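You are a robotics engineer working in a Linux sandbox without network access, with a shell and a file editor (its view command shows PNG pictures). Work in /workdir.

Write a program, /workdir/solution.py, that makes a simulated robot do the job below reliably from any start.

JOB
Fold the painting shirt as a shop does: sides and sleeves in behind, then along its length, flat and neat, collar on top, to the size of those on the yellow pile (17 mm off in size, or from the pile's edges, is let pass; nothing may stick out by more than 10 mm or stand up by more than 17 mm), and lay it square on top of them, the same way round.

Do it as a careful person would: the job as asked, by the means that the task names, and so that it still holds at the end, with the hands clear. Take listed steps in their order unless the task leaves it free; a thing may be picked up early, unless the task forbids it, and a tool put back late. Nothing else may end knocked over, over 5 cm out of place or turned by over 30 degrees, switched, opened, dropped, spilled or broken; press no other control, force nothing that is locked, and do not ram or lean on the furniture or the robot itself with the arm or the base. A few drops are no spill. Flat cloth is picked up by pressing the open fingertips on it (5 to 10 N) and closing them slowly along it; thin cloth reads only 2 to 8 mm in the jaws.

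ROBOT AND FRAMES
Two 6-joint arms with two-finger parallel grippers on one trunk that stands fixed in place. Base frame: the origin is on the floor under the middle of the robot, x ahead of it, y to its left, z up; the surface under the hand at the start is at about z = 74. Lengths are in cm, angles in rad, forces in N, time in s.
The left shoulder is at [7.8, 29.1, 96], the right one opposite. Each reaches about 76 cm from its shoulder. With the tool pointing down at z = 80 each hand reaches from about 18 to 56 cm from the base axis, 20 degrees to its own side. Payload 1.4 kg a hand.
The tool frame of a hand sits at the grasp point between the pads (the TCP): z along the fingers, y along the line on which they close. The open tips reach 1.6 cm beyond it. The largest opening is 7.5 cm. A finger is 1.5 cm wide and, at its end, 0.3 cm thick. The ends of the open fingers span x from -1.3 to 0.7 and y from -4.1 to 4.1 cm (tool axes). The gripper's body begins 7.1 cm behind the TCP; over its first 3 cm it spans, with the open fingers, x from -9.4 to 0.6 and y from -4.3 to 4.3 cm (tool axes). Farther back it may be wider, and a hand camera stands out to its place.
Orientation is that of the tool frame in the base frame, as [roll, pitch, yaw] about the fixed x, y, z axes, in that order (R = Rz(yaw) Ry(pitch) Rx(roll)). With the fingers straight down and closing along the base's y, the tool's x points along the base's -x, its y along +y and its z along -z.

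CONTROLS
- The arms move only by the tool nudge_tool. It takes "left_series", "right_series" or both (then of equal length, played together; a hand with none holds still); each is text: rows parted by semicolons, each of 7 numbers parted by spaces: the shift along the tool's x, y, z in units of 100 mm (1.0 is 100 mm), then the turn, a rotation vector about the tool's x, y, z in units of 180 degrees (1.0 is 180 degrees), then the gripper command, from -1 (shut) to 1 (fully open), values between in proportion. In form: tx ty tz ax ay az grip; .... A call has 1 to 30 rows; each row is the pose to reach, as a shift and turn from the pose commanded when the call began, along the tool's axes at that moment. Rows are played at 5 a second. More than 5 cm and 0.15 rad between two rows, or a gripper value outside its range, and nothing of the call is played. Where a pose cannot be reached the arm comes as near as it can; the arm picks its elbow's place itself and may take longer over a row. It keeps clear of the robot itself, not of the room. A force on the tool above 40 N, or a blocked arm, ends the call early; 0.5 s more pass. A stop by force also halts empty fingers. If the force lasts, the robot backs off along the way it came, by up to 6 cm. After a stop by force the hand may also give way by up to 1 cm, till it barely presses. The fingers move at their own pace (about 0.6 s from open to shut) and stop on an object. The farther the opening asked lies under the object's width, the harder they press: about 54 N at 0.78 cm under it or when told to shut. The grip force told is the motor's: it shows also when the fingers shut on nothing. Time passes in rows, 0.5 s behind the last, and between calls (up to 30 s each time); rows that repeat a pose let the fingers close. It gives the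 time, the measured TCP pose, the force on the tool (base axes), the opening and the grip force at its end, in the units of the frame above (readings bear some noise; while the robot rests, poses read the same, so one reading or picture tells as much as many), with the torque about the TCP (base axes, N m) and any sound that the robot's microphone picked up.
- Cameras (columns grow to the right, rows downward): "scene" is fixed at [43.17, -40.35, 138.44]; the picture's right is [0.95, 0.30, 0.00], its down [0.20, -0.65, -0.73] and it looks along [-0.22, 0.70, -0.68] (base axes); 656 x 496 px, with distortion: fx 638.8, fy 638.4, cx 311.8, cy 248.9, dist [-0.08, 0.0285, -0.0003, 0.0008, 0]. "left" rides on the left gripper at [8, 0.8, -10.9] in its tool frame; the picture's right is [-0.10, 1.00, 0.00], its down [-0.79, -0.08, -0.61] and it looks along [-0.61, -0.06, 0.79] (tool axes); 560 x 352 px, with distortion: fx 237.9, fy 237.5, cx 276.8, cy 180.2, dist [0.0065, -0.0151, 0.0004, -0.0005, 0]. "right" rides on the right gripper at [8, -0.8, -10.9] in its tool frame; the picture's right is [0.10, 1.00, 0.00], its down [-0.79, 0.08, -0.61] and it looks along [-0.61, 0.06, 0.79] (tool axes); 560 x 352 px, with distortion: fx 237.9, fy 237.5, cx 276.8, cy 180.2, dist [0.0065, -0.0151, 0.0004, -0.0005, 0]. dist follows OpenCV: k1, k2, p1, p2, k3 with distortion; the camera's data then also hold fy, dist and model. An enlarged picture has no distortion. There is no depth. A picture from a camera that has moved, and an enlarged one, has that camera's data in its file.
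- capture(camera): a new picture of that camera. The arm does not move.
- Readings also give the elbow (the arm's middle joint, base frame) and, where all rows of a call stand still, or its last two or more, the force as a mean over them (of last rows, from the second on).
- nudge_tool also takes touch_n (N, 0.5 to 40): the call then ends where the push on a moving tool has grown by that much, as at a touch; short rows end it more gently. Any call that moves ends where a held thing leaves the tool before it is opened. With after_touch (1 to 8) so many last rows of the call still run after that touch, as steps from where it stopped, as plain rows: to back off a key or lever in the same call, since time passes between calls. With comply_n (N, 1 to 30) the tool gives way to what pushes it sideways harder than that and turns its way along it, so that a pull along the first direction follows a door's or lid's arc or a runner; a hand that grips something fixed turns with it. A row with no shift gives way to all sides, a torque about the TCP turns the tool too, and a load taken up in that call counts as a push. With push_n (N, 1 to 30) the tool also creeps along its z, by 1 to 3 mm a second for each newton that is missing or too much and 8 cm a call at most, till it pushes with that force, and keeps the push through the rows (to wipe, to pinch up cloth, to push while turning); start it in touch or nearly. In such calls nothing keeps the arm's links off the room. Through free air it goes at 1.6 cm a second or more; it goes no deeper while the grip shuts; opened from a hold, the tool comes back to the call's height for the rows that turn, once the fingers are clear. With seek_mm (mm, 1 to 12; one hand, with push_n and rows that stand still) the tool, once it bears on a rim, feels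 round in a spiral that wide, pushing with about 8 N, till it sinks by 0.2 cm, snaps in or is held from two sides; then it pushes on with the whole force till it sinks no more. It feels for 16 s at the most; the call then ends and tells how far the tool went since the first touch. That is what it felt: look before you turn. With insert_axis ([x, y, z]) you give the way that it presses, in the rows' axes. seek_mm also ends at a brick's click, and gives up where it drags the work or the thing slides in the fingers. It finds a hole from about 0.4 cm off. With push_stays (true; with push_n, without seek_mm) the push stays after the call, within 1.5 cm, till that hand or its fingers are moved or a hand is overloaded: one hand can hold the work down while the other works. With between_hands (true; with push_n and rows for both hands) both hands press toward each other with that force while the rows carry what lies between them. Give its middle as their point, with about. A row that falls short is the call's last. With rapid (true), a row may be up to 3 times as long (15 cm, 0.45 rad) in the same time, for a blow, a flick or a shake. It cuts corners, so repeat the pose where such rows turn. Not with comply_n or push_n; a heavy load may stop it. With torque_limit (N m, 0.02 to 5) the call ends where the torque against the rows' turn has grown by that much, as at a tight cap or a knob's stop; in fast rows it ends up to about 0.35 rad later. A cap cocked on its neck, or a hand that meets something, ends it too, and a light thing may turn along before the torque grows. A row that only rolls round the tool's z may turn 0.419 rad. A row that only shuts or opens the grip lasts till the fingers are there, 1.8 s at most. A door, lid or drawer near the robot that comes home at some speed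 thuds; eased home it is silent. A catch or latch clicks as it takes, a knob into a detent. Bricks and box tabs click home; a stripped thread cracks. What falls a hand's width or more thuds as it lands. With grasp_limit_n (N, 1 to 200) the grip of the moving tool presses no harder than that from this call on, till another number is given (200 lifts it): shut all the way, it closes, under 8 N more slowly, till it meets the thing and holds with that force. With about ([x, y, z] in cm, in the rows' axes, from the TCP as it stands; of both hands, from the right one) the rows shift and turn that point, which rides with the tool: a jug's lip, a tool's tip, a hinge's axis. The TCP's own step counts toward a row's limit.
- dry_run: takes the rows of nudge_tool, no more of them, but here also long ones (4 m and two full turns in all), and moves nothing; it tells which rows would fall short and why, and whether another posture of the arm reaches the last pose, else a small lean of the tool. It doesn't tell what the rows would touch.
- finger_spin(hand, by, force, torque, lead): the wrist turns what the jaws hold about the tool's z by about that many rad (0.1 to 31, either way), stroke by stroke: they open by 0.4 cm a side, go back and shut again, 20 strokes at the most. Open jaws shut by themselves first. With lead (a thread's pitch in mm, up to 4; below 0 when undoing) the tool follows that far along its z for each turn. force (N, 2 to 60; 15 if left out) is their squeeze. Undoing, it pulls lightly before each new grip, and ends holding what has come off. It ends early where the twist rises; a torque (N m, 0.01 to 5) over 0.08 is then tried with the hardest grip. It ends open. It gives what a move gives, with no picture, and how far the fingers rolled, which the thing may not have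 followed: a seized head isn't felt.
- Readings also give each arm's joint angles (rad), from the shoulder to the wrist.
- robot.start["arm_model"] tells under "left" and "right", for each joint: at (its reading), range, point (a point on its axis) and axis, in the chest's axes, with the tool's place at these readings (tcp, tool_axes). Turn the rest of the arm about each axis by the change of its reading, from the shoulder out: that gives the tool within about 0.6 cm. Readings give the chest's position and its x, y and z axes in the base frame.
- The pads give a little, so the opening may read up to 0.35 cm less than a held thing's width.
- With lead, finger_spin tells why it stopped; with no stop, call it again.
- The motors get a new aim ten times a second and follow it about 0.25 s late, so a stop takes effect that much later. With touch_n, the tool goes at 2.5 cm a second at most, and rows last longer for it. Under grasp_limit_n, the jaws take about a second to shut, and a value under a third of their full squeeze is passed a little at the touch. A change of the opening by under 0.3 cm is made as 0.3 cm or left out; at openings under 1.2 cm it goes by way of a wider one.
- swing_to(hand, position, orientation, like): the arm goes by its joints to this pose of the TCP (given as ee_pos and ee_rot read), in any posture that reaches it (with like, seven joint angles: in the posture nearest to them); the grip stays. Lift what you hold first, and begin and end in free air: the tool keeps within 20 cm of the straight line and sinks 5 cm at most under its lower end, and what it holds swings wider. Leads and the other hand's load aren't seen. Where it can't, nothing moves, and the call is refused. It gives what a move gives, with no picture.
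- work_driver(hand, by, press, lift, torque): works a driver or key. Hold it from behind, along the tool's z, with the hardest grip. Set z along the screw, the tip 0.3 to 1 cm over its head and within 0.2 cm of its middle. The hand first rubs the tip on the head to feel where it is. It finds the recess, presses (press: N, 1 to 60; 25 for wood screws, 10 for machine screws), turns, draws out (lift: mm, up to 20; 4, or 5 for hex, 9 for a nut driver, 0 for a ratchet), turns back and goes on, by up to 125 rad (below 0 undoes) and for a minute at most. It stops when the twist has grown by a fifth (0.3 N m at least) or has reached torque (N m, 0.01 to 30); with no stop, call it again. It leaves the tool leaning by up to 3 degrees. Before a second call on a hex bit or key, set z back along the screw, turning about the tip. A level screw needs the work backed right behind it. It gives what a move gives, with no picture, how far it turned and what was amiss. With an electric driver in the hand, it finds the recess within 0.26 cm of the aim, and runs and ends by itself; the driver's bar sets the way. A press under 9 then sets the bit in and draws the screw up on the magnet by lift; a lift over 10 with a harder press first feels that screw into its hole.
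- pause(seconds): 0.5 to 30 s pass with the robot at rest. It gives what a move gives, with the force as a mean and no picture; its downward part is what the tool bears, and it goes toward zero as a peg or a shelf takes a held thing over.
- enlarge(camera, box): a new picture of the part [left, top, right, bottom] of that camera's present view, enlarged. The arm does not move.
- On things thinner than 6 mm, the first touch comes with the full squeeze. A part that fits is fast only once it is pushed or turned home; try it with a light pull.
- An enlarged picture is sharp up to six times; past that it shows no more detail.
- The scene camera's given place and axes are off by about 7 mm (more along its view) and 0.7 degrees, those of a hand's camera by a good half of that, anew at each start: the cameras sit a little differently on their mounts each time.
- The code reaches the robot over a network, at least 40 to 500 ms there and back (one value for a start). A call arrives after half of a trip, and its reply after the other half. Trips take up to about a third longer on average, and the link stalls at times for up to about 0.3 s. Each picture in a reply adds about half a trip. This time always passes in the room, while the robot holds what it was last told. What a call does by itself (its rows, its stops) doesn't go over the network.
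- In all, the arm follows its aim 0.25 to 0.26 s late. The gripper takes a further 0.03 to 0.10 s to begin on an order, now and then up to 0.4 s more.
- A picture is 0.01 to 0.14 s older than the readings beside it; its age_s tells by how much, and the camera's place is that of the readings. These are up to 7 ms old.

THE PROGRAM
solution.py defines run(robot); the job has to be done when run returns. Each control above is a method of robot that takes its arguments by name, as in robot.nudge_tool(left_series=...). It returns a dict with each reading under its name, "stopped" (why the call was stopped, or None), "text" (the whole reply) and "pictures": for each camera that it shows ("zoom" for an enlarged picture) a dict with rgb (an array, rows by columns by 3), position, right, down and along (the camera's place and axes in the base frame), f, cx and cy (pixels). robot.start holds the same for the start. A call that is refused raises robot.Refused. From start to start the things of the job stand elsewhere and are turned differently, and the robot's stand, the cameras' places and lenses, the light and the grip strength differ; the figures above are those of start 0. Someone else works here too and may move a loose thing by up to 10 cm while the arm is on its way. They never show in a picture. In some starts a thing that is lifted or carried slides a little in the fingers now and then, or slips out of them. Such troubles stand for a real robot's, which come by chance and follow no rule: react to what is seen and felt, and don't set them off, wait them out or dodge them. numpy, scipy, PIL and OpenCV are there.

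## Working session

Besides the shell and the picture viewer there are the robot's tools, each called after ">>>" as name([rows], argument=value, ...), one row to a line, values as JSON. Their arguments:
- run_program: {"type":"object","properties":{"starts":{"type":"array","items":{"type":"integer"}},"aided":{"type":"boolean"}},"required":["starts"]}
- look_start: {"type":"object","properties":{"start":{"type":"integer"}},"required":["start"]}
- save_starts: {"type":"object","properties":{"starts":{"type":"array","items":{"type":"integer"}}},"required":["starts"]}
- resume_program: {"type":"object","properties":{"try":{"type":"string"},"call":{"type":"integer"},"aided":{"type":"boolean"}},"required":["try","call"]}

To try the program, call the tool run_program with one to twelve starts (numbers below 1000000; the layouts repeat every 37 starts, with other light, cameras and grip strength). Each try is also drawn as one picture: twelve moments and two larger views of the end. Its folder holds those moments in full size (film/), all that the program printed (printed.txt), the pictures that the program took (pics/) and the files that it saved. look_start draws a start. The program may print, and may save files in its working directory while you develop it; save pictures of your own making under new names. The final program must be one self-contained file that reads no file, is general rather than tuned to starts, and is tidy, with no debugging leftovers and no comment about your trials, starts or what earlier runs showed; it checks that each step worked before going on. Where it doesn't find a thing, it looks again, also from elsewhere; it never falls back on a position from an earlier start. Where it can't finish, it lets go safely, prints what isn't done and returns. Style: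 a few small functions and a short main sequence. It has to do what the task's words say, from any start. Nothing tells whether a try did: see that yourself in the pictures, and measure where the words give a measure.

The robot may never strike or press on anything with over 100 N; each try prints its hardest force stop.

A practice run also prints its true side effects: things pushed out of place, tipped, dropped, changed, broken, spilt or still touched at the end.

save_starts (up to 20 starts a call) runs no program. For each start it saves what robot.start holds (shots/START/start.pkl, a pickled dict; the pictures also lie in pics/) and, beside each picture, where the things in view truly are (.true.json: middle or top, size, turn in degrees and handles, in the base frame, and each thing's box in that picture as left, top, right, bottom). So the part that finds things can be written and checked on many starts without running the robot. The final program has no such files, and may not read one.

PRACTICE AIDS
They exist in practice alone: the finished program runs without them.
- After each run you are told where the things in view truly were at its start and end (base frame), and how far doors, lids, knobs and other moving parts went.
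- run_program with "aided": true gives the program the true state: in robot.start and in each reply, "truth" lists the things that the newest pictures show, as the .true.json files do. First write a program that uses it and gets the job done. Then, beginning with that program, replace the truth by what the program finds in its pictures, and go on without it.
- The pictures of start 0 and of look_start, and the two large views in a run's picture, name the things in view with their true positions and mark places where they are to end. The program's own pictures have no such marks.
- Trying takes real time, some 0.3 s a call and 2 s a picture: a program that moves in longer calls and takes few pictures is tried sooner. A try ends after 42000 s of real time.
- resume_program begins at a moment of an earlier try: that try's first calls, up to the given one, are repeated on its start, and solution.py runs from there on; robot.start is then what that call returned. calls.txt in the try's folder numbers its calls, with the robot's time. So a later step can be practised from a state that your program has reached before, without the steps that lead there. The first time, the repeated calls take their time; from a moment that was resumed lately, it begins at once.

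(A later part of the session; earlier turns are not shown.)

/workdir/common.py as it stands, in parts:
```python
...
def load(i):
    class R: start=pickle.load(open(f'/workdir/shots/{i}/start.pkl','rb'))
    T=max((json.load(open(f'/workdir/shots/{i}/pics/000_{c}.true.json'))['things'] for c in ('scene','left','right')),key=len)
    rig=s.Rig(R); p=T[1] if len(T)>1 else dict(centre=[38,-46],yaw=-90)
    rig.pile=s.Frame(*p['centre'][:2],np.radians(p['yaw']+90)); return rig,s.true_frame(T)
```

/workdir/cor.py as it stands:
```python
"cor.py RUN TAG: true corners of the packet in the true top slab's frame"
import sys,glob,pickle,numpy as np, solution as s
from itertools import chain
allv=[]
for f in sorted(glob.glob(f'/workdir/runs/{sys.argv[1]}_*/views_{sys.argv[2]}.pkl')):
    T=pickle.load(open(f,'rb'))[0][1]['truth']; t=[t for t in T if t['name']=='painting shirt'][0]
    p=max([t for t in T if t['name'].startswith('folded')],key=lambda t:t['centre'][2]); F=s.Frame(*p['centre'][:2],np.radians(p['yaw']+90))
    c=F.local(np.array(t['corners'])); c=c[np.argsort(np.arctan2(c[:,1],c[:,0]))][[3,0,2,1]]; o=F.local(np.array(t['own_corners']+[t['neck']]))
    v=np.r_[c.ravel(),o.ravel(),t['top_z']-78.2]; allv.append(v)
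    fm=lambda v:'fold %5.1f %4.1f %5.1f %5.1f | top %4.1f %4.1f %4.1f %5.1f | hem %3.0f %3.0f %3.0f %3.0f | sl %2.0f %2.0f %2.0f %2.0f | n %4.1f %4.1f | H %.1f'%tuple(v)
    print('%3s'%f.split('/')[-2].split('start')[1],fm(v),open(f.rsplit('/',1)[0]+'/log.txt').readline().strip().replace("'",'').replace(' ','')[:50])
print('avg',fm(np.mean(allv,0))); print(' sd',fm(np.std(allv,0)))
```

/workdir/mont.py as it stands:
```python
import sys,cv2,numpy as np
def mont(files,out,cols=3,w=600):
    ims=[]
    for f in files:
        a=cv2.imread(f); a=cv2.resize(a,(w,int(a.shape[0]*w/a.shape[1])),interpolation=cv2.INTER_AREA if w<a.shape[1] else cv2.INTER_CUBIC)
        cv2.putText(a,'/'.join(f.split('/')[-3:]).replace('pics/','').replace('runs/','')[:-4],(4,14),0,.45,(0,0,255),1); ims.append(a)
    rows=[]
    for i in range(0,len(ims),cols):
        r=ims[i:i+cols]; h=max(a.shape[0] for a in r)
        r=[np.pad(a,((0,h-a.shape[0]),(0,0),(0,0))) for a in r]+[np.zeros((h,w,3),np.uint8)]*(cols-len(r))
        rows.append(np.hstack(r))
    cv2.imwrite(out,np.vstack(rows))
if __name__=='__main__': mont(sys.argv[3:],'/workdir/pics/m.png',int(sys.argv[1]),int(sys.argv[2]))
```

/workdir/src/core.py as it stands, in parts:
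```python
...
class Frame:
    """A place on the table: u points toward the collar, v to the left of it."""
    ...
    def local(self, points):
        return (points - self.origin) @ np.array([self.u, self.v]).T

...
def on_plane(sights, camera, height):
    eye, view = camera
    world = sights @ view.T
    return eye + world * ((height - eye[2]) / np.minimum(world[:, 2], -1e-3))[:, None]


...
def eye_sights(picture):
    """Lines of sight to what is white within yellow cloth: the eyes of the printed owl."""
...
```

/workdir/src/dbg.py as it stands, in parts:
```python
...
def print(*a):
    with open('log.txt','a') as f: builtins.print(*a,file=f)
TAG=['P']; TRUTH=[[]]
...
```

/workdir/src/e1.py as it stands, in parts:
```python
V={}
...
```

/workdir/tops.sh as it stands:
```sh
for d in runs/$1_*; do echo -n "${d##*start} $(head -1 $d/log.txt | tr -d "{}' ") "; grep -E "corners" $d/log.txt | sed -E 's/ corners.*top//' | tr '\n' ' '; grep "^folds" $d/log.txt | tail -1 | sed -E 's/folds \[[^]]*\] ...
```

>>> run_program(starts=[41,57,59,60,68,69,71,43,45,46,51,40], aided=true)

```text
start 41: the program ran to its end; ended at 221 s after 158 calls; force stops 0; side effects: none; picture: runs/024_start41/film.png
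truly, at the start (base frame, cm): painting shirt middle [51.6, 15.1, 74.2], its own corners (two of the hem, then the upper outer ends) [[28.1, 31.3, 74.2], [28.8, -2.0, 74.2], [63.6, -9.9, 74.3], [62.6, 40.6, 74.3]], the middle of its top edge [71.9, 15.5, 74.2], 100% lying open; folded painting shirt middle [38.6, -28.6, 77.1], turned -60.0 degrees; folded painting shirt middle [39.1, -28.1, 75.0], turned -62.0 degrees
truly, at the end (base frame, cm): painting shirt middle [37.5, -29.1, 79.4], its own corners (two of the hem, then the upper outer ends) [[43.2, -22.6, 78.4], [49.9, -33.4, 78.9], [39.0, -26.9, 78.7], [43.5, -29.6, 79.0]], the middle of its top edge [47.2, -23.9, 78.3], 28% lying open; folded painting shirt middle [38.6, -28.6, 77.1], turned -60.0 degrees; folded painting shirt middle [39.1, -28.1, 75.0], turned -62.0 degrees

start 57: the program ran to its end; ended at 244 s after 184 calls; force stops 0; side effects: none; picture: runs/024_start57/film.png
truly, at the start (base frame, cm): painting shirt middle [42.2, 13.9, 74.2], its own corners (two of the hem, then the upper outer ends) [[20.3, 32.2, 74.2], [17.9, -1.1, 74.2], [51.8, -12.1, 74.3], [55.5, 38.2, 74.3]], the middle of its top edge [62.4, 12.4, 74.2], 100% lying open; folded painting shirt middle [36.0, -37.0, 77.1], turned -87.0 degrees; folded painting shirt middle [37.1, -36.4, 75.0], turned -90.0 degrees
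truly, at the end (base frame, cm): painting shirt middle [35.0, -36.4, 79.2], its own corners (two of the hem, then the upper outer ends) [[44.7, -32.9, 78.6], [45.2, -42.6, 78.6], [39.2, -38.1, 79.0], [38.7, -40.7, 79.3]], the middle of its top edge [46.3, -35.2, 78.3], 28% lying open; folded painting shirt middle [36.5, -36.4, 77.1], turned -89.0 degrees; folded painting shirt middle [37.6, -36.1, 75.0], turned -90.0 degrees

start 59: the program ran to its end; ended at 268 s after 195 calls; force stops 0; side effects: none; picture: runs/024_start59/film.png
truly, at the start (base frame, cm): painting shirt middle [45.9, 0.9, 74.2], its own corners (two of the hem, then the upper outer ends) [[20.2, 13.3, 74.2], [26.0, -19.5, 74.2], [61.6, -22.0, 74.3], [52.9, 27.8, 74.3]], the middle of its top edge [65.9, 4.4, 74.2], 100% lying open; folded painting shirt middle [32.9, -40.6, 77.1], turned -112.0 degrees; folded painting shirt middle [33.8, -40.2, 75.0], turned -115.0 degrees
truly, at the end (base frame, cm): painting shirt middle [33.3, -39.4, 79.3], its own corners (two of the hem, then the upper outer ends) [[44.3, -36.8, 78.7], [40.7, -48.4, 78.6], [38.8, -36.2, 79.9], [36.2, -43.2, 78.7]], the middle of its top edge [43.4, -44.8, 78.3], 28% lying open; folded painting shirt middle [34.6, -40.4, 77.1], turned -112.0 degrees; folded painting shirt middle [35.4, -40.2, 75.0], turned -113.0 degrees

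start 60: the program ran to its end; ended at 171 s after 142 calls; force stops 0; side effects: sh pile was pushed out of place; picture: runs/024_start60/film.png
truly, at the start (base frame, cm): painting shirt middle [43.9, 2.6, 74.2], its own corners (two of the hem, then the upper outer ends) [[18.6, 15.8, 74.2], [23.3, -17.1, 74.2], [58.8, -20.8, 74.3], [51.7, 29.2, 74.3]], the middle of its top edge [64.0, 5.5, 74.2], 100% lying open; folded painting shirt middle [31.0, -32.4, 77.1], turned -90.0 degrees; folded painting shirt middle [32.0, -32.1, 75.0], turned -92.0 degrees
truly, at the end (base frame, cm): painting shirt middle [44.3, 7.3, 74.7], its own corners (two of the hem, then the upper outer ends) [[20.9, 7.4, 74.2], [22.6, 0.6, 74.1], [54.8, 13.9, 74.5], [56.7, 3.4, 74.1]], the middle of its top edge [63.7, 10.3, 74.2], 50% lying open; folded painting shirt middle [31.7, -26.1, 77.1], turned -80.0 degrees; folded painting shirt middle [32.6, -25.4, 75.0], turned -82.0 degrees

start 68: the program ran to its end; ended at 245 s after 192 calls; force stops 0; side effects: none; picture: runs/024_start68/film.png
truly, at the start (base frame, cm): painting shirt middle [46.0, 4.4, 74.2], its own corners (two of the hem, then the upper outer ends) [[21.5, 19.0, 74.2], [24.4, -14.2, 74.2], [59.6, -19.8, 74.3], [55.3, 30.5, 74.3]], the middle of its top edge [66.2, 6.1, 74.2], 100% lying open; folded painting shirt middle [37.5, -32.8, 77.1], turned -84.0 degrees; folded painting shirt middle [38.7, -32.0, 75.0], turned -87.0 degrees
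truly, at the end (base frame, cm): painting shirt middle [36.0, -32.6, 79.1], its own corners (two of the hem, then the upper outer ends) [[43.9, -23.1, 78.3], [46.4, -38.8, 78.6], [40.4, -28.4, 79.4], [40.7, -34.5, 78.7]], the middle of its top edge [47.8, -33.6, 78.3], 31% lying open; folded painting shirt middle [37.6, -32.3, 77.1], turned -87.0 degrees; folded painting shirt middle [38.9, -31.7, 75.0], turned -87.0 degrees

start 69: the program ran to its end; ended at 246 s after 200 calls; force stops 0; side effects: none; picture: runs/024_start69/film.png
truly, at the start (base frame, cm): painting shirt middle [45.7, 1.2, 74.2], its own corners (two of the hem, then the upper outer ends) [[19.7, 13.0, 74.2], [26.3, -19.7, 74.2], [61.9, -21.2, 74.3], [51.9, 28.2, 74.2]], the middle of its top edge [65.6, 5.3, 74.2], 100% lying open; folded painting shirt middle [33.0, -45.5, 77.1], turned -117.0 degrees; folded painting shirt middle [33.9, -45.1, 75.0], turned -119.0 degrees
truly, at the end (base frame, cm): painting shirt middle [33.9, -45.4, 79.4], its own corners (two of the hem, then the upper outer ends) [[45.0, -45.5, 78.3], [40.5, -53.6, 78.8], [39.4, -43.7, 79.3], [36.1, -48.0, 78.9]], the middle of its top edge [43.2, -51.7, 78.3], 28% lying open; folded painting shirt middle [35.2, -46.3, 77.1], turned -118.0 degrees; folded painting shirt middle [36.0, -46.0, 75.0], turned -119.0 degrees

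start 71: the program ran to its end; ended at 232 s after 190 calls; force stops 0; side effects: none; picture: runs/024_start71/film.png
truly, at the start (base frame, cm): painting shirt middle [43.5, 11.1, 74.2], its own corners (two of the hem, then the upper outer ends) [[17.1, 22.0, 74.2], [24.8, -10.4, 74.2], [60.5, -10.8, 74.3], [48.9, 38.3, 74.3]], the middle of its top edge [63.2, 15.8, 74.2], 100% lying open; folded painting shirt middle [34.5, -37.1, 77.1], turned -106.0 degrees; folded painting shirt middle [35.5, -37.1, 75.0], turned -109.0 degrees
truly, at the end (base frame, cm): painting shirt middle [33.3, -36.5, 78.9], its own corners (two of the hem, then the upper outer ends) [[44.4, -26.7, 74.2], [36.6, -50.5, 74.8], [38.7, -36.6, 79.5], [37.0, -39.2, 78.7]], the middle of its top edge [44.3, -41.5, 78.3], 34% lying open; folded painting shirt middle [35.3, -37.1, 77.1], turned -109.0 degrees; folded painting shirt middle [36.1, -37.3, 75.0], turned -110.0 degrees

start 43: the program ran to its end; ended at 385 s after 231 calls; force stops 0; side effects: none; picture: runs/024_start43/film.png
truly, at the start (base frame, cm): painting shirt middle [46.9, 5.5, 74.2], its own corners (two of the hem, then the upper outer ends) [[24.2, 22.7, 74.2], [23.3, -10.5, 74.2], [57.7, -20.0, 74.3], [59.0, 30.4, 74.3]], the middle of its top edge [67.2, 5.0, 74.2], 100% lying open; folded painting shirt middle [44.1, -38.4, 77.1], turned -95.0 degrees; folded painting shirt middle [45.1, -38.5, 75.0], turned -97.0 degrees
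truly, at the end (base frame, cm): painting shirt middle [43.7, -37.2, 79.0], its own corners (two of the hem, then the upper outer ends) [[53.6, -29.7, 78.7], [53.1, -44.4, 78.8], [50.0, -34.8, 79.2], [47.3, -39.1, 78.6]], the middle of its top edge [55.1, -39.1, 78.3], 30% lying open; folded painting shirt middle [47.8, -36.6, 77.1], turned -90.0 degrees; folded painting shirt middle [48.5, -34.5, 75.0], turned -82.0 degrees

start 45: the program ran to its end; ended at 242 s after 198 calls; force stops 0; side effects: none; picture: runs/024_start45/film.png
truly, at the start (base frame, cm): painting shirt middle [47.2, 1.3, 74.2], its own corners (two of the hem, then the upper outer ends) [[19.1, 6.1, 74.2], [33.6, -23.8, 74.2], [68.5, -16.4, 74.3], [46.5, 29.0, 74.3]], the middle of its top edge [65.4, 10.1, 74.2], 100% lying open; folded painting shirt middle [34.0, -45.3, 77.1], turned -120.0 degrees; folded painting shirt middle [34.8, -45.0, 75.0], turned -123.0 degrees
truly, at the end (base frame, cm): painting shirt middle [34.4, -44.6, 79.2], its own corners (two of the hem, then the upper outer ends) [[45.5, -44.9, 78.8], [40.7, -55.2, 78.6], [38.7, -42.9, 79.7], [36.3, -48.6, 78.7]], the middle of its top edge [43.9, -50.6, 78.4], 29% lying open; folded painting shirt middle [35.3, -45.5, 77.1], turned -121.0 degrees; folded painting shirt middle [36.1, -45.4, 75.0], turned -122.0 degrees

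start 46: the program ran to its end; ended at 222 s after 154 calls; force stops 0; side effects: sh pile was pushed out of place; picture: runs/024_start46/film.png
truly, at the start (base frame, cm): painting shirt middle [44.8, 6.6, 74.2], its own corners (two of the hem, then the upper outer ends) [[23.1, 25.0, 74.2], [20.4, -8.2, 74.2], [54.2, -19.5, 74.3], [58.3, 30.8, 74.3]], the middle of its top edge [65.0, 4.9, 74.2], 100% lying open; folded painting shirt middle [33.3, -33.6, 77.1], turned -81.0 degrees; folded painting shirt middle [34.4, -32.5, 75.0], turned -84.0 degrees
truly, at the end (base frame, cm): painting shirt middle [45.7, 13.1, 74.7], its own corners (two of the hem, then the upper outer ends) [[22.8, 12.3, 74.2], [23.6, 4.9, 74.2], [54.8, 18.0, 74.5], [57.4, 9.9, 74.1]], the middle of its top edge [65.4, 16.0, 74.2], 51% lying open; folded painting shirt middle [33.4, -26.5, 77.1], turned -81.0 degrees; folded painting shirt middle [34.2, -25.8, 75.0], turned -83.0 degrees

start 51: the program ran to its end; ended at 284 s after 220 calls; force stops 0; side effects: none; picture: runs/024_start51/film.png
truly, at the start (base frame, cm): painting shirt middle [47.1, 0.0, 74.2], its own corners (two of the hem, then the upper outer ends) [[21.2, 11.9, 74.2], [27.6, -20.8, 74.2], [63.2, -22.5, 74.3], [53.5, 27.0, 74.3]], the middle of its top edge [67.0, 3.9, 74.2], 100% lying open; folded painting shirt middle [45.3, -45.6, 77.1], turned -114.0 degrees; folded painting shirt middle [46.2, -45.2, 75.0], turned -117.0 degrees
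truly, at the end (base frame, cm): painting shirt middle [43.7, -44.6, 79.5], its own corners (two of the hem, then the upper outer ends) [[51.8, -45.5, 78.8], [49.1, -50.7, 78.9], [50.7, -41.7, 80.7], [46.0, -49.7, 79.2]], the middle of its top edge [54.3, -49.7, 78.3], 27% lying open; folded painting shirt middle [44.9, -45.4, 77.1], turned -117.0 degrees; folded painting shirt middle [45.7, -44.1, 75.0], turned -113.0 degrees

start 40: the program ran to its end; ended at 274 s after 198 calls; force stops 0; side effects: none; picture: runs/024_start40/film.png
truly, at the start (base frame, cm): painting shirt middle [43.5, -10.2, 74.2], its own corners (two of the hem, then the upper outer ends) [[19.5, 5.2, 74.2], [21.3, -28.1, 74.2], [56.4, -34.7, 74.3], [53.6, 15.7, 74.3]], the middle of its top edge [63.8, -9.0, 74.2], 100% lying open; folded painting shirt middle [36.2, -46.3, 77.1], turned -106.0 degrees; folded painting shirt middle [37.2, -46.2, 75.0], turned -108.0 degrees
truly, at the end (base frame, cm): painting shirt middle [35.6, -44.3, 79.2], its own corners (two of the hem, then the upper outer ends) [[45.7, -38.8, 78.1], [43.1, -52.4, 78.3], [41.9, -41.9, 79.9], [38.6, -47.1, 78.7]], the middle of its top edge [46.7, -48.3, 78.3], 30% lying open; folded painting shirt middle [36.9, -45.7, 77.1], turned -109.0 degrees; folded painting shirt middle [37.9, -45.7, 75.0], turned -109.0 degrees
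```

```bash
cd /workdir && export OMP_NUM_THREADS=1 && python cor.py 024 E; python fin.py 024 E 5 9; for s in 60 46 43; do echo == $s; grep -E "^pile [ND]|^push to|FAIL|Drawing|^changed" runs/024_start$s/log.txt | cut -c1-110 | sed 's/np.int64//g' | tr '\n' ';'; echo; done; grep -h "^changed" runs/024_*/log.txt | sed 's/np.int64//g' | sort | uniq -c | tr '\n' ' '; grep -h "^pile eyes" runs/024_*/log.txt | cut -c10- | tr '\n' ' '
```

```text
 40 fold -11.9  8.4 -10.9  -8.7 | top  8.2 10.6  9.7  -8.3 | hem   6   9   8  -4 | sl  3  5  2 -1 | n 10.0  0.7 | H 3.2 {half:4.8,sh:6}
 41 fold -10.9  7.2 -11.1  -7.4 | top  9.3  8.5  9.2  -8.2 | hem   7   3   7 -10 | sl  1  1  3 -3 | n  9.5 -0.2 | H 3.7 {}
 43 fold -13.2  8.8 -13.0  -9.8 | top  5.5  9.1  5.6 -12.0 | hem   6   7   6  -8 | sl  2  2 -0 -2 | n  7.7 -2.3 | H 2.8 {half:4.8}
 45 fold -11.9  8.5 -10.9  -9.4 | top  7.4 10.3  9.6  -8.1 | hem   8   5  10  -6 | sl  1  4  2 -2 | n  9.5 -0.4 | H 2.7 {half:4.8,sh:4.9,sf:2}
 51 fold -11.8  6.8 -11.4  -8.0 | top  9.4  8.6 10.1  -7.4 | hem   6   3   6  -3 | sl  3  7  3 -3 | n 10.0  0.8 | H 3.4 {far:9,down:24,sh:4.9,sf:2}
 57 fold -11.7  7.9 -10.5  -9.0 | top  8.6 10.0  7.9  -9.5 | hem   8   3   9  -6 | sl  3 -2  2 -4 | n  9.7  1.0 | H 2.7 {sh:4.9,sf:2}
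 59 fold -11.9  7.4 -10.0  -8.8 | top  7.8  9.8 10.2  -7.8 | hem   8   7   9  -5 | sl  2  5  3 -2 | n  9.8 -0.8 | H 3.2 {sh:6}
 68 fold -11.2  8.6 -11.1  -9.8 | top  8.0  9.9  8.7 -10.8 | hem   7   9   8  -7 | sl  3  4  3 -2 | n 10.1 -2.0 | H 2.9 {c1:(10.6,9.3),c2:(9.6,8.1)}
 69 fold -11.0  8.5 -11.4  -8.7 | top  8.4  8.7  9.5  -9.1 | hem   8   5   8  -4 | sl  2  4  2 -1 | n  9.4 -1.1 | H 3.0 {c1:(10.6,9.3),c2:(9.6,8.1),sh:4.9,sf:2}
 71 fold -11.5  9.9 -10.9  -9.6 | top  5.8 13.5  8.4 -11.1 | hem   5  12   5 -13 | sl  3  2  2 -1 | n  9.9 -1.3 | H 3.4 {c1:(10.6,9.3),c2:(9.6,8.1),sh:6}
avg fold -11.7  8.2 -11.1  -8.9 | top  7.8  9.9  8.9  -9.2 | hem   7   6   8  -7 | sl  2  3  2 -2 | n  9.5 -0.6 | H 3.1
 sd fold   0.6  0.9   0.7   0.7 | top  1.2  1.4  1.3   1.5 | hem   1   3   1   3 | sl  1  2  1  1 | n  0.7  1.1 | H 0.3
== 60
changed [(0), (0)];changed [(0), (0)];push to (34.9 -25.0 6);changed [(0), (0)];pile N (31.7 -26.3 11) miss 0.11 err (-0.0 -0.2 1) lower (1.0 0.5 -2);push to (34.9 -25.0 6);Drawing back: a move ended early: out of reach;pile N (31.6 -26.4 11) miss 0.10 err (-0.2 -0.3 1) lower (1.0 0.5 -2);push to (34.9 -25.0 6);Drawing back: a move ended early: out of reach;pile N (31.7 -26.2 11) miss 0.12 err (-0.1 -0.1 1) lower (1.0 0.5 -2);push to (34.9 -25.0 6);Drawing back: a move ended early: out of reach;pile N (31.8 -26.3 11) miss 0.09 err (0.0 -0.2 1) lower (1.0 0.5 -2);FAIL the pile could not be slid to its place;
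== 46
changed [(0), (0)];changed [(0), (198)];push to (36.0 -25.0 5);changed [(0), (0)];pile N (32.2 -26.3 11) miss 0.15 err (-1.2 0.4 2) lower (0.9 0.6 -2);pile N (32.1 -26.4 10) miss 0.16 err (-1.3 0.3 1) lower (0.9 0.6 -2);push to (36.0 -25.0 5);Drawing back: a move ended early: out of reach;pile N (32.2 -26.4 11) miss 0.12 err (-1.1 0.3 2) lower (0.9 0.6 -2);push to (36.0 -25.0 5);Drawing back: a move ended early: out of reach;pile N (32.2 -26.3 11) miss 0.14 err (-1.1 0.4 2) lower (0.9 0.6 -2);push to (36.0 -25.0 5);Drawing back: a move ended early: out of reach;pile N (32.2 -26.4 11) miss 0.12 err (-1.2 0.3 2) lower (0.9 0.6 -2);pile N (32.0 -26.3 11) miss 0.17 err (-1.3 0.4 2) lower (0.9 0.6 -2);FAIL the pile could not be slid to its place;
== 43
changed [(0), (16)];changed [(0), (21)];push to (37.2 -25.0 25);changed [(0), (0)];pile N (40.6 -24.3 27) miss 0.15 err (-1.1 0.3 1) lower (0.9 -0.1 0);push to (37.2 -25.0 25);changed [(0), (0)];pile N (37.0 -26.3 31) miss 0.12 err (-1.1 0.4 1) lower (0.7 -0.0 0);changed [(0), (1)];push to (43.0 -38.6 -5);changed [(0), (0)];pile D (45.8 -42.7 3) miss 0.59 err (-3.1 -2.3 -6) lower (0.7 2.8 3);pile D (45.7 -42.6 2) miss 0.59 err (-3.1 -2.2 -7) lower (0.7 2.8 3);push to (43.0 -38.6 -5);changed [(0), (0)];pile D (44.4 -38.0 0) miss 0.71 err (-3.4 -1.4 0) lower (0.7 2.1 8);
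     47 changed [(0), (0)]       2 changed [(0), (1)]       1 changed [(0), (16)]       1 changed [(0), (198)]       1 changed [(0), (21)]       1 changed [(0), (53)]       1 changed [(0), (66)]       1 changed [(11), (109)]       1 changed [(13), (0)]       1 changed [(8), (33)]  [ 0.6 -0.4]  [-0.2 -0.2]  [-2.   0.2]  [-0.6  0. ]  [-0.8  0.3]  [-0.2 -0.3]  [ 0.7 -0.5]  [ 0.4 -0.2]  [-1.   0.6]  [ 0.5 -0.3] 
```

View /workdir/pics/C.png

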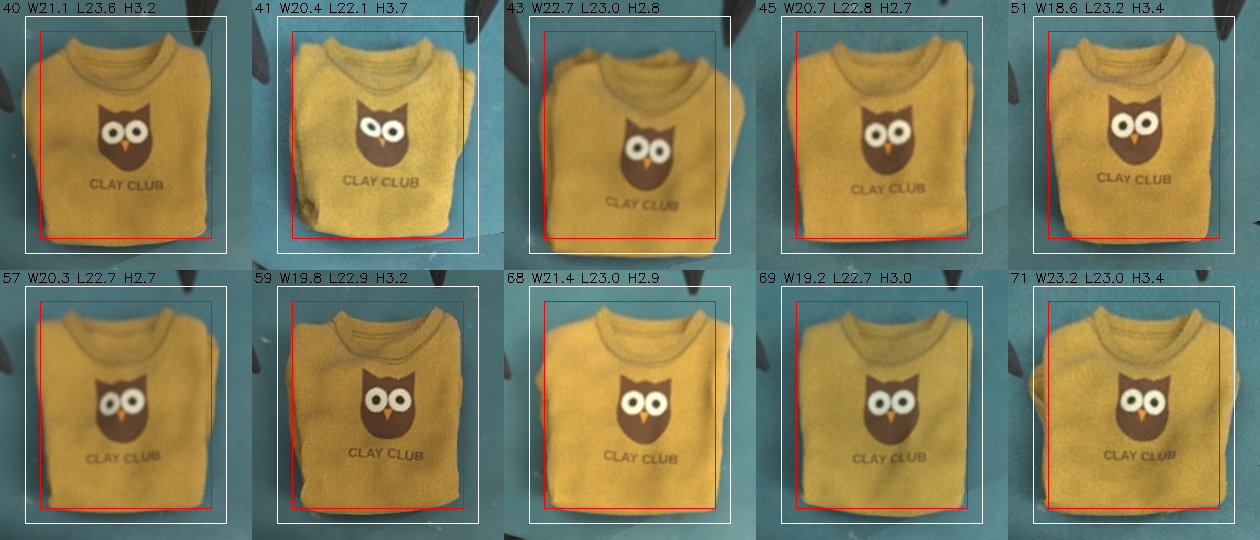

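```bash
cd /workdir && export OMP_NUM_THREADS=1 && cat > dif.py <<'E'
"dif.py RUN TAGS: change of the packet's true points between stages"
import sys,glob,pickle,numpy as np, solution as s
def get(d,tag):
    T=pickle.load(open(f'{d}/views_{tag}.pkl','rb'))[0][1]['truth']; t=[t for t in T if t['name']=='painting shirt'][0]
    p=max([t for t in T if t['name'].startswith('folded')],key=lambda t:t['centre'][2]); F=s.Frame(*p['centre'][:2],np.radians(p['yaw']+90))
    c=F.local(np.array(t['corners'])); c=c[np.argsort(np.arctan2(c[:,1],c[:,0]))][[3,0,2,1]]; o=F.local(np.array(t['own_corners']+[t['neck'],t['centre']]))
    return np.r_[c[:2].mean(0),o[4],o[:2].mean(0),o[5],t['top_z']]
if __name__=='__main__':
  for f in sorted(glob.glob(f'/workdir/runs/{sys.argv[1]}_*/views_{sys.argv[2][-1]}.pkl')):
    d=f.rsplit('/',1)[0]; v=[get(d,t) for t in sys.argv[2]]; V=eval(open(d+'/log.txt').readline())
    print(d.split('start')[1],V.get('sh',5.3),*['| f%4.1f %4.1f n%4.1f %4.1f h%4.1f %4.1f c%4.1f %4.1f H%4.1f'%tuple(b-a) for a,b in zip(v,v[1:])])
E
python dif.py 024 ESTU | sort -k2; grep -h ^stroke runs/024_start{40,41,45}/log.txt; grep ^press runs/024_start43/log.txt; python mont.py 3 500 $(ls runs/024_start43/film/* | tail -3)
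```

```text
57 4.9 | f 0.0  0.0 n 0.2  0.1 h 0.0  0.0 c 0.1  0.1 H 0.0 | f 0.2  0.2 n-0.1  0.0 h 0.0 -0.0 c 0.0  0.0 H 0.1 | f-0.2 -0.2 n 0.0  0.0 h-0.0  0.0 c 0.0  0.0 H-0.1
51 4.9 | f 0.0 -0.0 n-0.1  0.0 h 0.0  0.0 c 0.0  0.0 H 0.0 | f 0.6  0.6 n 0.2 -0.1 h 0.1 -0.0 c 0.1  0.1 H 0.1 | f-0.0  0.0 n 0.0  0.0 h-0.0  0.0 c-0.0 -0.1 H 0.0
45 4.9 | f 0.1  0.0 n 0.1  0.4 h 0.1  0.2 c 0.0  0.1 H 0.0 | f 0.4 -0.1 n 0.3  0.0 h 0.1  0.0 c 0.4 -0.0 H 0.1 | f 0.0 -0.0 n 0.0  0.0 h 0.0  0.0 c-0.1  0.0 H 0.0
69 4.9 | f-0.0  0.0 n 0.1  0.3 h 0.1  0.1 c 0.0  0.1 H 0.0 | f 0.2 -0.0 n 0.1 -0.0 h 0.0 -0.0 c 0.1 -0.0 H 0.2 | f-0.0 -0.0 n 0.0  0.0 h 0.0  0.0 c 0.0  0.0 H-0.1
41 5.3 | f 0.0  0.0 n-0.0  0.1 h-0.0  0.1 c 0.0  0.1 H-0.1 | f 0.5  0.2 n 0.3 -0.2 h 0.1 -0.0 c 0.3 -0.1 H 0.1 | f-0.4 -0.2 n 0.0  0.0 h 0.0  0.0 c-0.1 -0.1 H-0.3
68 5.3 | f-0.1  0.0 n-0.1  0.1 h 0.0  0.0 c 0.0  0.0 H 0.1 | f 0.1 -0.0 n 0.1 -0.0 h 0.0  0.0 c 0.1 -0.0 H-0.1 | f-0.1  0.1 n 0.0  0.0 h 0.0  0.0 c-0.1  0.0 H 0.0
43 5.3 | f-0.1  0.0 n-0.1  0.3 h-0.0  0.1 c 0.1  0.1 H 0.1 | f 0.0  0.0 n 0.1 -0.1 h 0.0 -0.0 c 0.0  0.0 H 0.0 | f-0.1 -0.1 n 0.0  0.0 h-0.0  0.0 c-0.1 -0.0 H 0.1
71 6 | f 0.0  0.0 n 0.0  0.0 h 0.0  0.0 c 0.0  0.0 H 0.0 | f 0.0  0.0 n 0.0  0.0 h 0.0  0.0 c 0.0  0.0 H 0.0 | f-0.2 -0.0 n 0.0  0.0 h-0.0  0.0 c 0.0  0.0 H-0.1
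40 6 | f 0.0  0.0 n 0.0  0.0 h 0.0  0.0 c 0.0  0.0 H 0.0 | f 0.3 -0.2 n 0.0  0.0 h 0.0  0.0 c 0.0  0.0 H 0.1 | f 0.0  0.0 n 0.0  0.0 h 0.0  0.0 c 0.0  0.0 H 0.1
59 6 | f 0.3  0.4 n-0.1  0.1 h 0.0  0.0 c 0.0  0.0 H 0.0 | f 0.0  0.0 n 0.0  0.0 h 0.0  0.0 c 0.0  0.0 H 0.0 | f-0.0  0.0 n-0.0 -0.1 h-0.0 -0.0 c-0.1  0.0 H-0.1
stroke (0, 1.5) [0.1 1.4] 6.2 5.9 1.9 -2.3
stroke (1.5, 0) [ 1.7 -0.1] 6.2 6.0 1.9 1.2
stroke (-1.5, 0) [-1.4  0. ] 6.2 6.0 1.6 -2.1
stroke (0, 1.5) [0.1 1.2] 5.6 5.3 2.9 0.1
stroke (1.5, 0) [ 1.5 -0.1] 5.7 5.5 3.1 0.7
stroke (-1.5, 0) [-1.1 -0.1] 5.6 5.3 1.9 1.2
stroke (0, 1.5) [0.1 0.9] 4.9 4.8 4.2 5.0
stroke (1.5, 0) [ 1.3 -0.1] 5.1 5.0 4.1 2.7
stroke (-1.5, 0) [-0.6 -0.1] 5.1 4.9 4.7 7.4
press left 8.00 -0.5 7.3 right 8.00 -0.0 10.6
press left 8.00 -0.2 10.9 right 8.00 0.1 6.1
press left 10.00 -0.0 11.2 right 10.00 -0.4 9.3
```

View /workdir/pics/m.png

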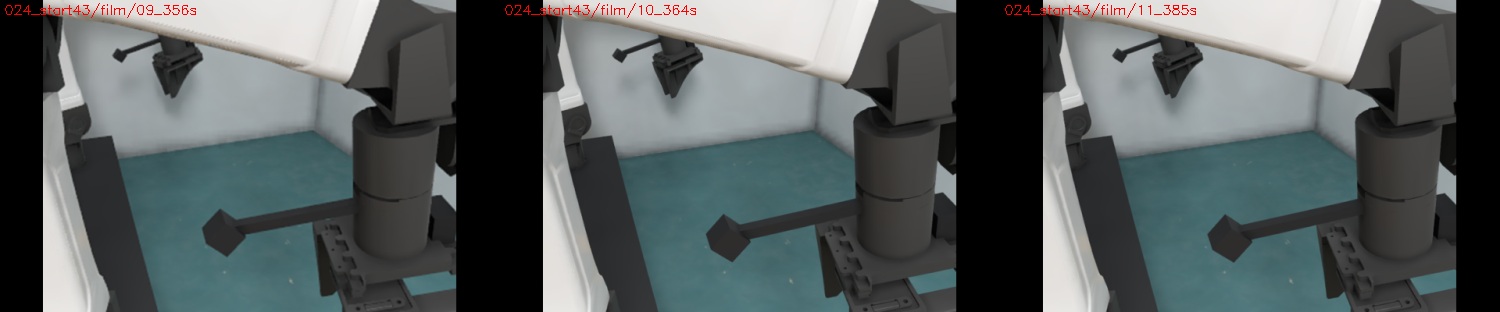

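```bash
cd /workdir && export OMP_NUM_THREADS=1 && cat > t7.py <<'E'
import sys,glob,pickle,numpy as np, solution as s, cv2, dif
np.set_printoptions(precision=1,suppress=True,linewidth=200); ims=[]
for f in sorted(glob.glob(f'/workdir/runs/{sys.argv[1]}_*/views_M.pkl')):
    d=f.rsplit('/',1)[0]; F=s.Frame(*pickle.load(open(d+'/state_N.pkl','rb'))['pile']); o=[]
    for tag in 'LMCE':
        V=pickle.load(open(f'{d}/views_{tag}.pkl','rb')); P=np.concatenate([F.local(s.on_plane(s.eye_sights(p),c,80.7)) for c,p in V]); P=P[np.linalg.norm(P,axis=1)<6]
        o+=['|',tag,P.mean(0) if len(P) else None,dif.get(d,tag)[[0,2,3]]]
        if tag=='M': ims.append(cv2.resize(V[0][1]['rgb'][...,::-1],(320,200)))
    print(d[-2:],*o)
cv2.imwrite('pics/m.png',np.vstack([np.hstack(ims[:5]),np.hstack(ims[5:10])]))
E
python t7.py 024; bash tops.sh 024 | sed -E 's/ S 8.* U [0-9.]+//' | cut -c1-150
```

```text
40 | L [0.4 0.4] [-7.9 10.3  1.2] | M [-1.3 -0.2] [-9.7  9.4  0.6] | C [-0.6  0.4] [-11.3   9.4   0.6] | E [-0.2  0.3] [-11.4  10.    0.7]
41 | L [0.8 0.5] [-7.7 10.   0.9] | M [-0.7 -0. ] [-9.   8.8  0.4] | C [-0.4 -0.3] [-11.    8.8   0.3] | E [-0.1 -0.4] [-11.    9.5  -0.2]
43 | L [-1.3 -1.2] [-9.5  8.7 -2.3] | M [-3.1 -1.5] [-11.    7.3  -2.3] | C [-2.6 -1.5] [-13.    7.3  -2.3] | E [-2.2 -1.6] [-13.1   7.7  -2.3]
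45 | L [ 0.2 -0.2] [-8.2 10.3 -0. ] | M [-1.6 -0.5] [-9.7  8.9 -0.4] | C [-0.8 -0.5] [-11.5   9.1  -0.3] | E [-0.5 -0.5] [-11.4   9.5  -0.4]
51 | L [1.7 0.8] [-8.1 10.7  1. ] | M [-0.3  0.6] [-9.8  9.   0.7] | C [-0.1  0.3] [-11.4   9.1   0.7] | E [0.5 0.2] [-11.6  10.    0.8]
57 | L [0.3 0.9] [-7.7 10.4  1.8] | M [-1.1  0.3] [-9.   9.4  1. ] | C [-0.7  0.4] [-11.    9.5   1. ] | E [-0.2  0.5] [-11.1   9.7   1. ]
59 | L [ 1.8 -0.6] [-7.9 10.2 -0.7] | M [-0.  -0.8] [-9.2  9.1 -0.9] | C [-0.2 -1. ] [-11.    9.3  -0.9] | E [-0. -1.] [-11.    9.8  -0.8]
68 | L [ 0.6 -0.7] [-8.1 10.7 -1.5] | M [-0.9 -1.1] [-9.5  9.7 -2. ] | C [-0.6 -1.2] [-10.9   9.7  -2. ] | E [-0.3 -1.3] [-11.1  10.1  -2. ]
69 | L [1.7 0.1] [-8.1 10.1 -0.5] | M [-0.  -0.3] [-9.6  8.2 -1.1] | C [-0.5 -0.8] [-10.9   8.5  -1.1] | E [-0.2 -0.9] [-11.2   9.4  -1.1]
71 | L [ 0.4 -0.2] [-8.6 10.6 -0.6] | M [-1.3 -0.7] [-9.8  9.7 -1.3] | C [-0.5 -0.7] [-11.4   9.7  -1.3] | E [-0.3 -0.9] [-11.2   9.9  -1.3]
40 half:4.8,sh:6 A 76.1 B 76.3 C 82.7 E 81.4 [1, -1] [10.2  8.7  8.8  8.5]  left 0.66  right 0.70  
41  A 76.5 B 77.1 C 82.3 E 81.9 [-1, 1] [ 8.2  7.  10.3  7.5]  left 0.69  right 0.70  
43 half:4.8 A 76.1 B 76.1 C 81.9 E 81.0 [1, -1] [10.3  9.6  9.9  7.7]  left 0.65  right 0.68  
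45 half:4.8,sh:4.9,sf:2 A 76.0 B 76.3 C 81.4 E 80.9 [1, -1] [9.4 9.5 9.5 7.5]  left 0.64  right 0.67  
46 far:9,down:24 A 76.2 B 76.5 [1, -1] [ 8.5  8.7 10.1  7.6]  left 0.26  right 0.33  FAIL the pile could not be slid to its place 
51 far:9,down:24,sh:4.9,sf:2 A 76.1 B 76.6 C 82.4 E 81.6 [1, -1] [7.5 8.  9.7 7.7]  left 0.62  right 0.77  
57 sh:4.9,sf:2 A 76.2 B 76.5 C 81.7 E 80.9 [-1, 1] [8.3 9.1 9.7 7.5]  left 0.70  right 0.66  
59 sh:6 A 76.3 B 77.0 C 82.2 E 81.4 [1, -1] [10.6  8.9  8.6  6. ]  left 0.70  right 0.64  
60  A 76.1 B 76.5 [1, -1] [8.9 8.5 9.7 7.8]  left 0.39  right 0.40  FAIL the pile could not be slid to its place 
68 c1:(10.6,9.3),c2:(9.6,8.1) A 76.3 B 76.1 C 82.5 E 81.1 [1, -1] [11.1  8.8 10.6  7.6]  left 0.59  right 0.77  
69 c1:(10.6,9.3),c2:(9.6,8.1),sh:4.9,sf:2 A 76.1 B 76.3 C 82.4 E 81.2 [1, -1] [10.9  8.7  8.4  8.1]  left 0.86  right 0.73  
71 c1:(10.6,9.3),c2:(9.6,8.1),sh:6 A 76.3 B 76.0 C 81.7 E 81.6 [1, -1] [11.   8.8 11.8  8.2]  left 0.58  right 0.67  
```

View /workdir/pics/m.png

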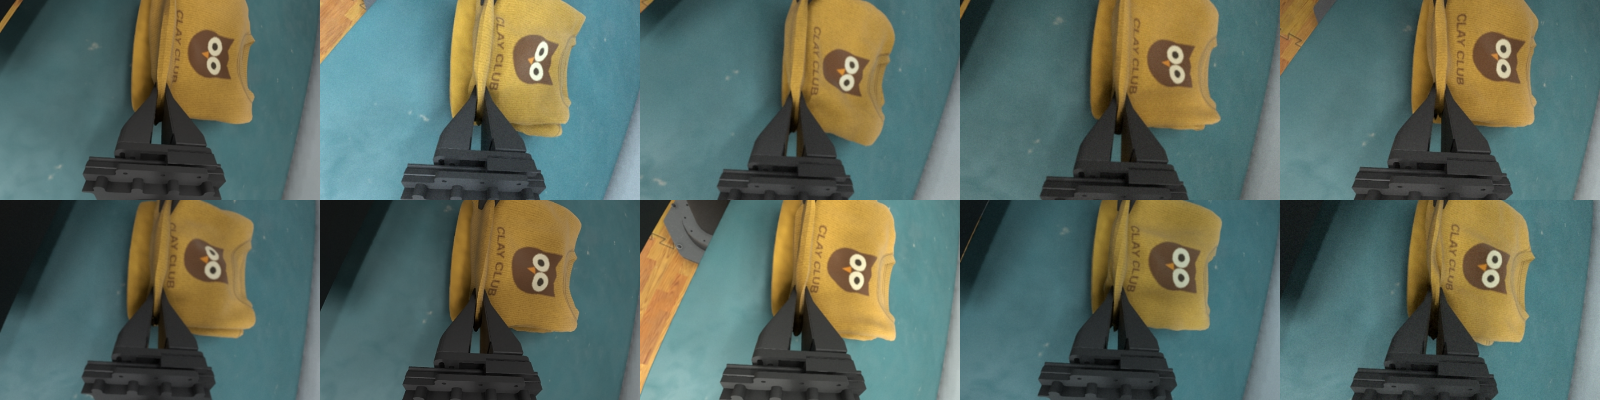

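```bash
cd /workdir && export OMP_NUM_THREADS=1 && cat > raw.py <<'E'
"raw.py k RUN_startN:TAG[:view]...: rectified views of the shirt on the table"
import sys,pickle,cv2,numpy as np
ims=[]; k=float(sys.argv[1])
for a in sys.argv[2:]:
    d,tag,*i=a.split(':'); (eye,view),p=pickle.load(open(f'runs/{d}/views_{tag}.pkl','rb'))[int(i[0]) if i else -1]; m=p['target']
    x,y=np.meshgrid(m[0]-np.arange(-26,26,1/k),m[1]-np.arange(-15,15,1/k),indexing='ij')
    Y=(np.stack([x,y,x*0+74.6],-1)-eye)@view; n=Y[...,:2]/np.maximum(Y[...,2:],1e-3); r=np.minimum((n*n).sum(-1),3); D=p['dist']; n=n*(1+D[0]*r+D[1]*r*r)[...,None]
    im=cv2.remap(p['rgb'][...,::-1].copy(),np.float32(n[...,0]*p['f']+p['cx']),np.float32(n[...,1]*p['fy']+p['cy']),cv2.INTER_CUBIC)
    g=im[...,2].astype(np.float32); im=np.clip(im*(np.clip(g/np.percentile(g,85),.7,1.1)**2.5)[...,None],0,255).astype(np.uint8)
    cv2.putText(im,a,(4,14),0,.45,(255,255,255),1); ims.append(im)
cv2.imwrite('pics/m.png',np.hstack(ims))
E
python raw.py 6.3 024_start59:A 024_start59:B 024_start41:A 024_start41:B 024_start71:A 024_start71:B 024_start45:A 024_start45:B; for s in 59 41 71 45; do grep -E "^folds|^[AB] corners" runs/024_start$s/log.txt | sed -E 's/ eyes.*//' | tr '\n' ' '; echo; done
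```

```text
folds [21.9  7.9] 8.8 [1] [9.  9.2] A corners [[0.1, 3.9], [0.5, -17.1], [35.3, -25.5], [34.2, -3.0], [43.4, -0.2]] top 76.3 folds [22.6  2.9] 9.5 [1, -1] [10.6  8.9  8.6  6. ] B corners [[0.4, 5.4], [0.3, -2.6], [34.3, 3.5], [34.0, -1.9], [42.9, 0.3]] top 77.0 
folds [25.4  5.5] 10.2 [-1] [10.4  8.1] A corners [[0.9, 16.8], [0.0, -6.6], [30.4, -0.2], [36.1, 24.1], [42.8, -1.3]] top 76.5 folds [25.5  7.4] 12.7 [-1, 1] [ 8.2  7.  10.3  7.5] B corners [[0.8, 3.8], [0.3, -4.7], [30.5, 2.2], [34.9, -2.9], [42.7, -1.0]] top 77.1 
folds [21.9 11.2] 12.5 [1] [9.7 9. ] A corners [[-2.2, 6.8], [-1.5, -15.8], [33.4, -25.4], [31.8, -5.0], [41.4, 0.1]] top 76.3 folds [22.4  9. ] 9.9 [1, -1] [11.   8.8 11.8  8.2] B corners [[-1.3, 8.5], [-0.7, -6.6], [32.6, 5.6], [32.5, -4.8], [42.0, 0.0]] top 76.0 
folds [22.2  6.5] 15.2 [1] [8.6 9.3] A corners [[-0.1, 2.4], [0.4, -17.2], [35.0, -26.0], [34.2, -5.5], [43.2, -0.6]] top 76.0 folds [23.1  3. ] 14.7 [1, -1] [9.4 9.5 9.5 7.5] B corners [[0.1, 3.8], [-0.1, -4.4], [33.2, 6.4], [34.7, -4.1], [42.7, -0.4]] top 76.3 
```

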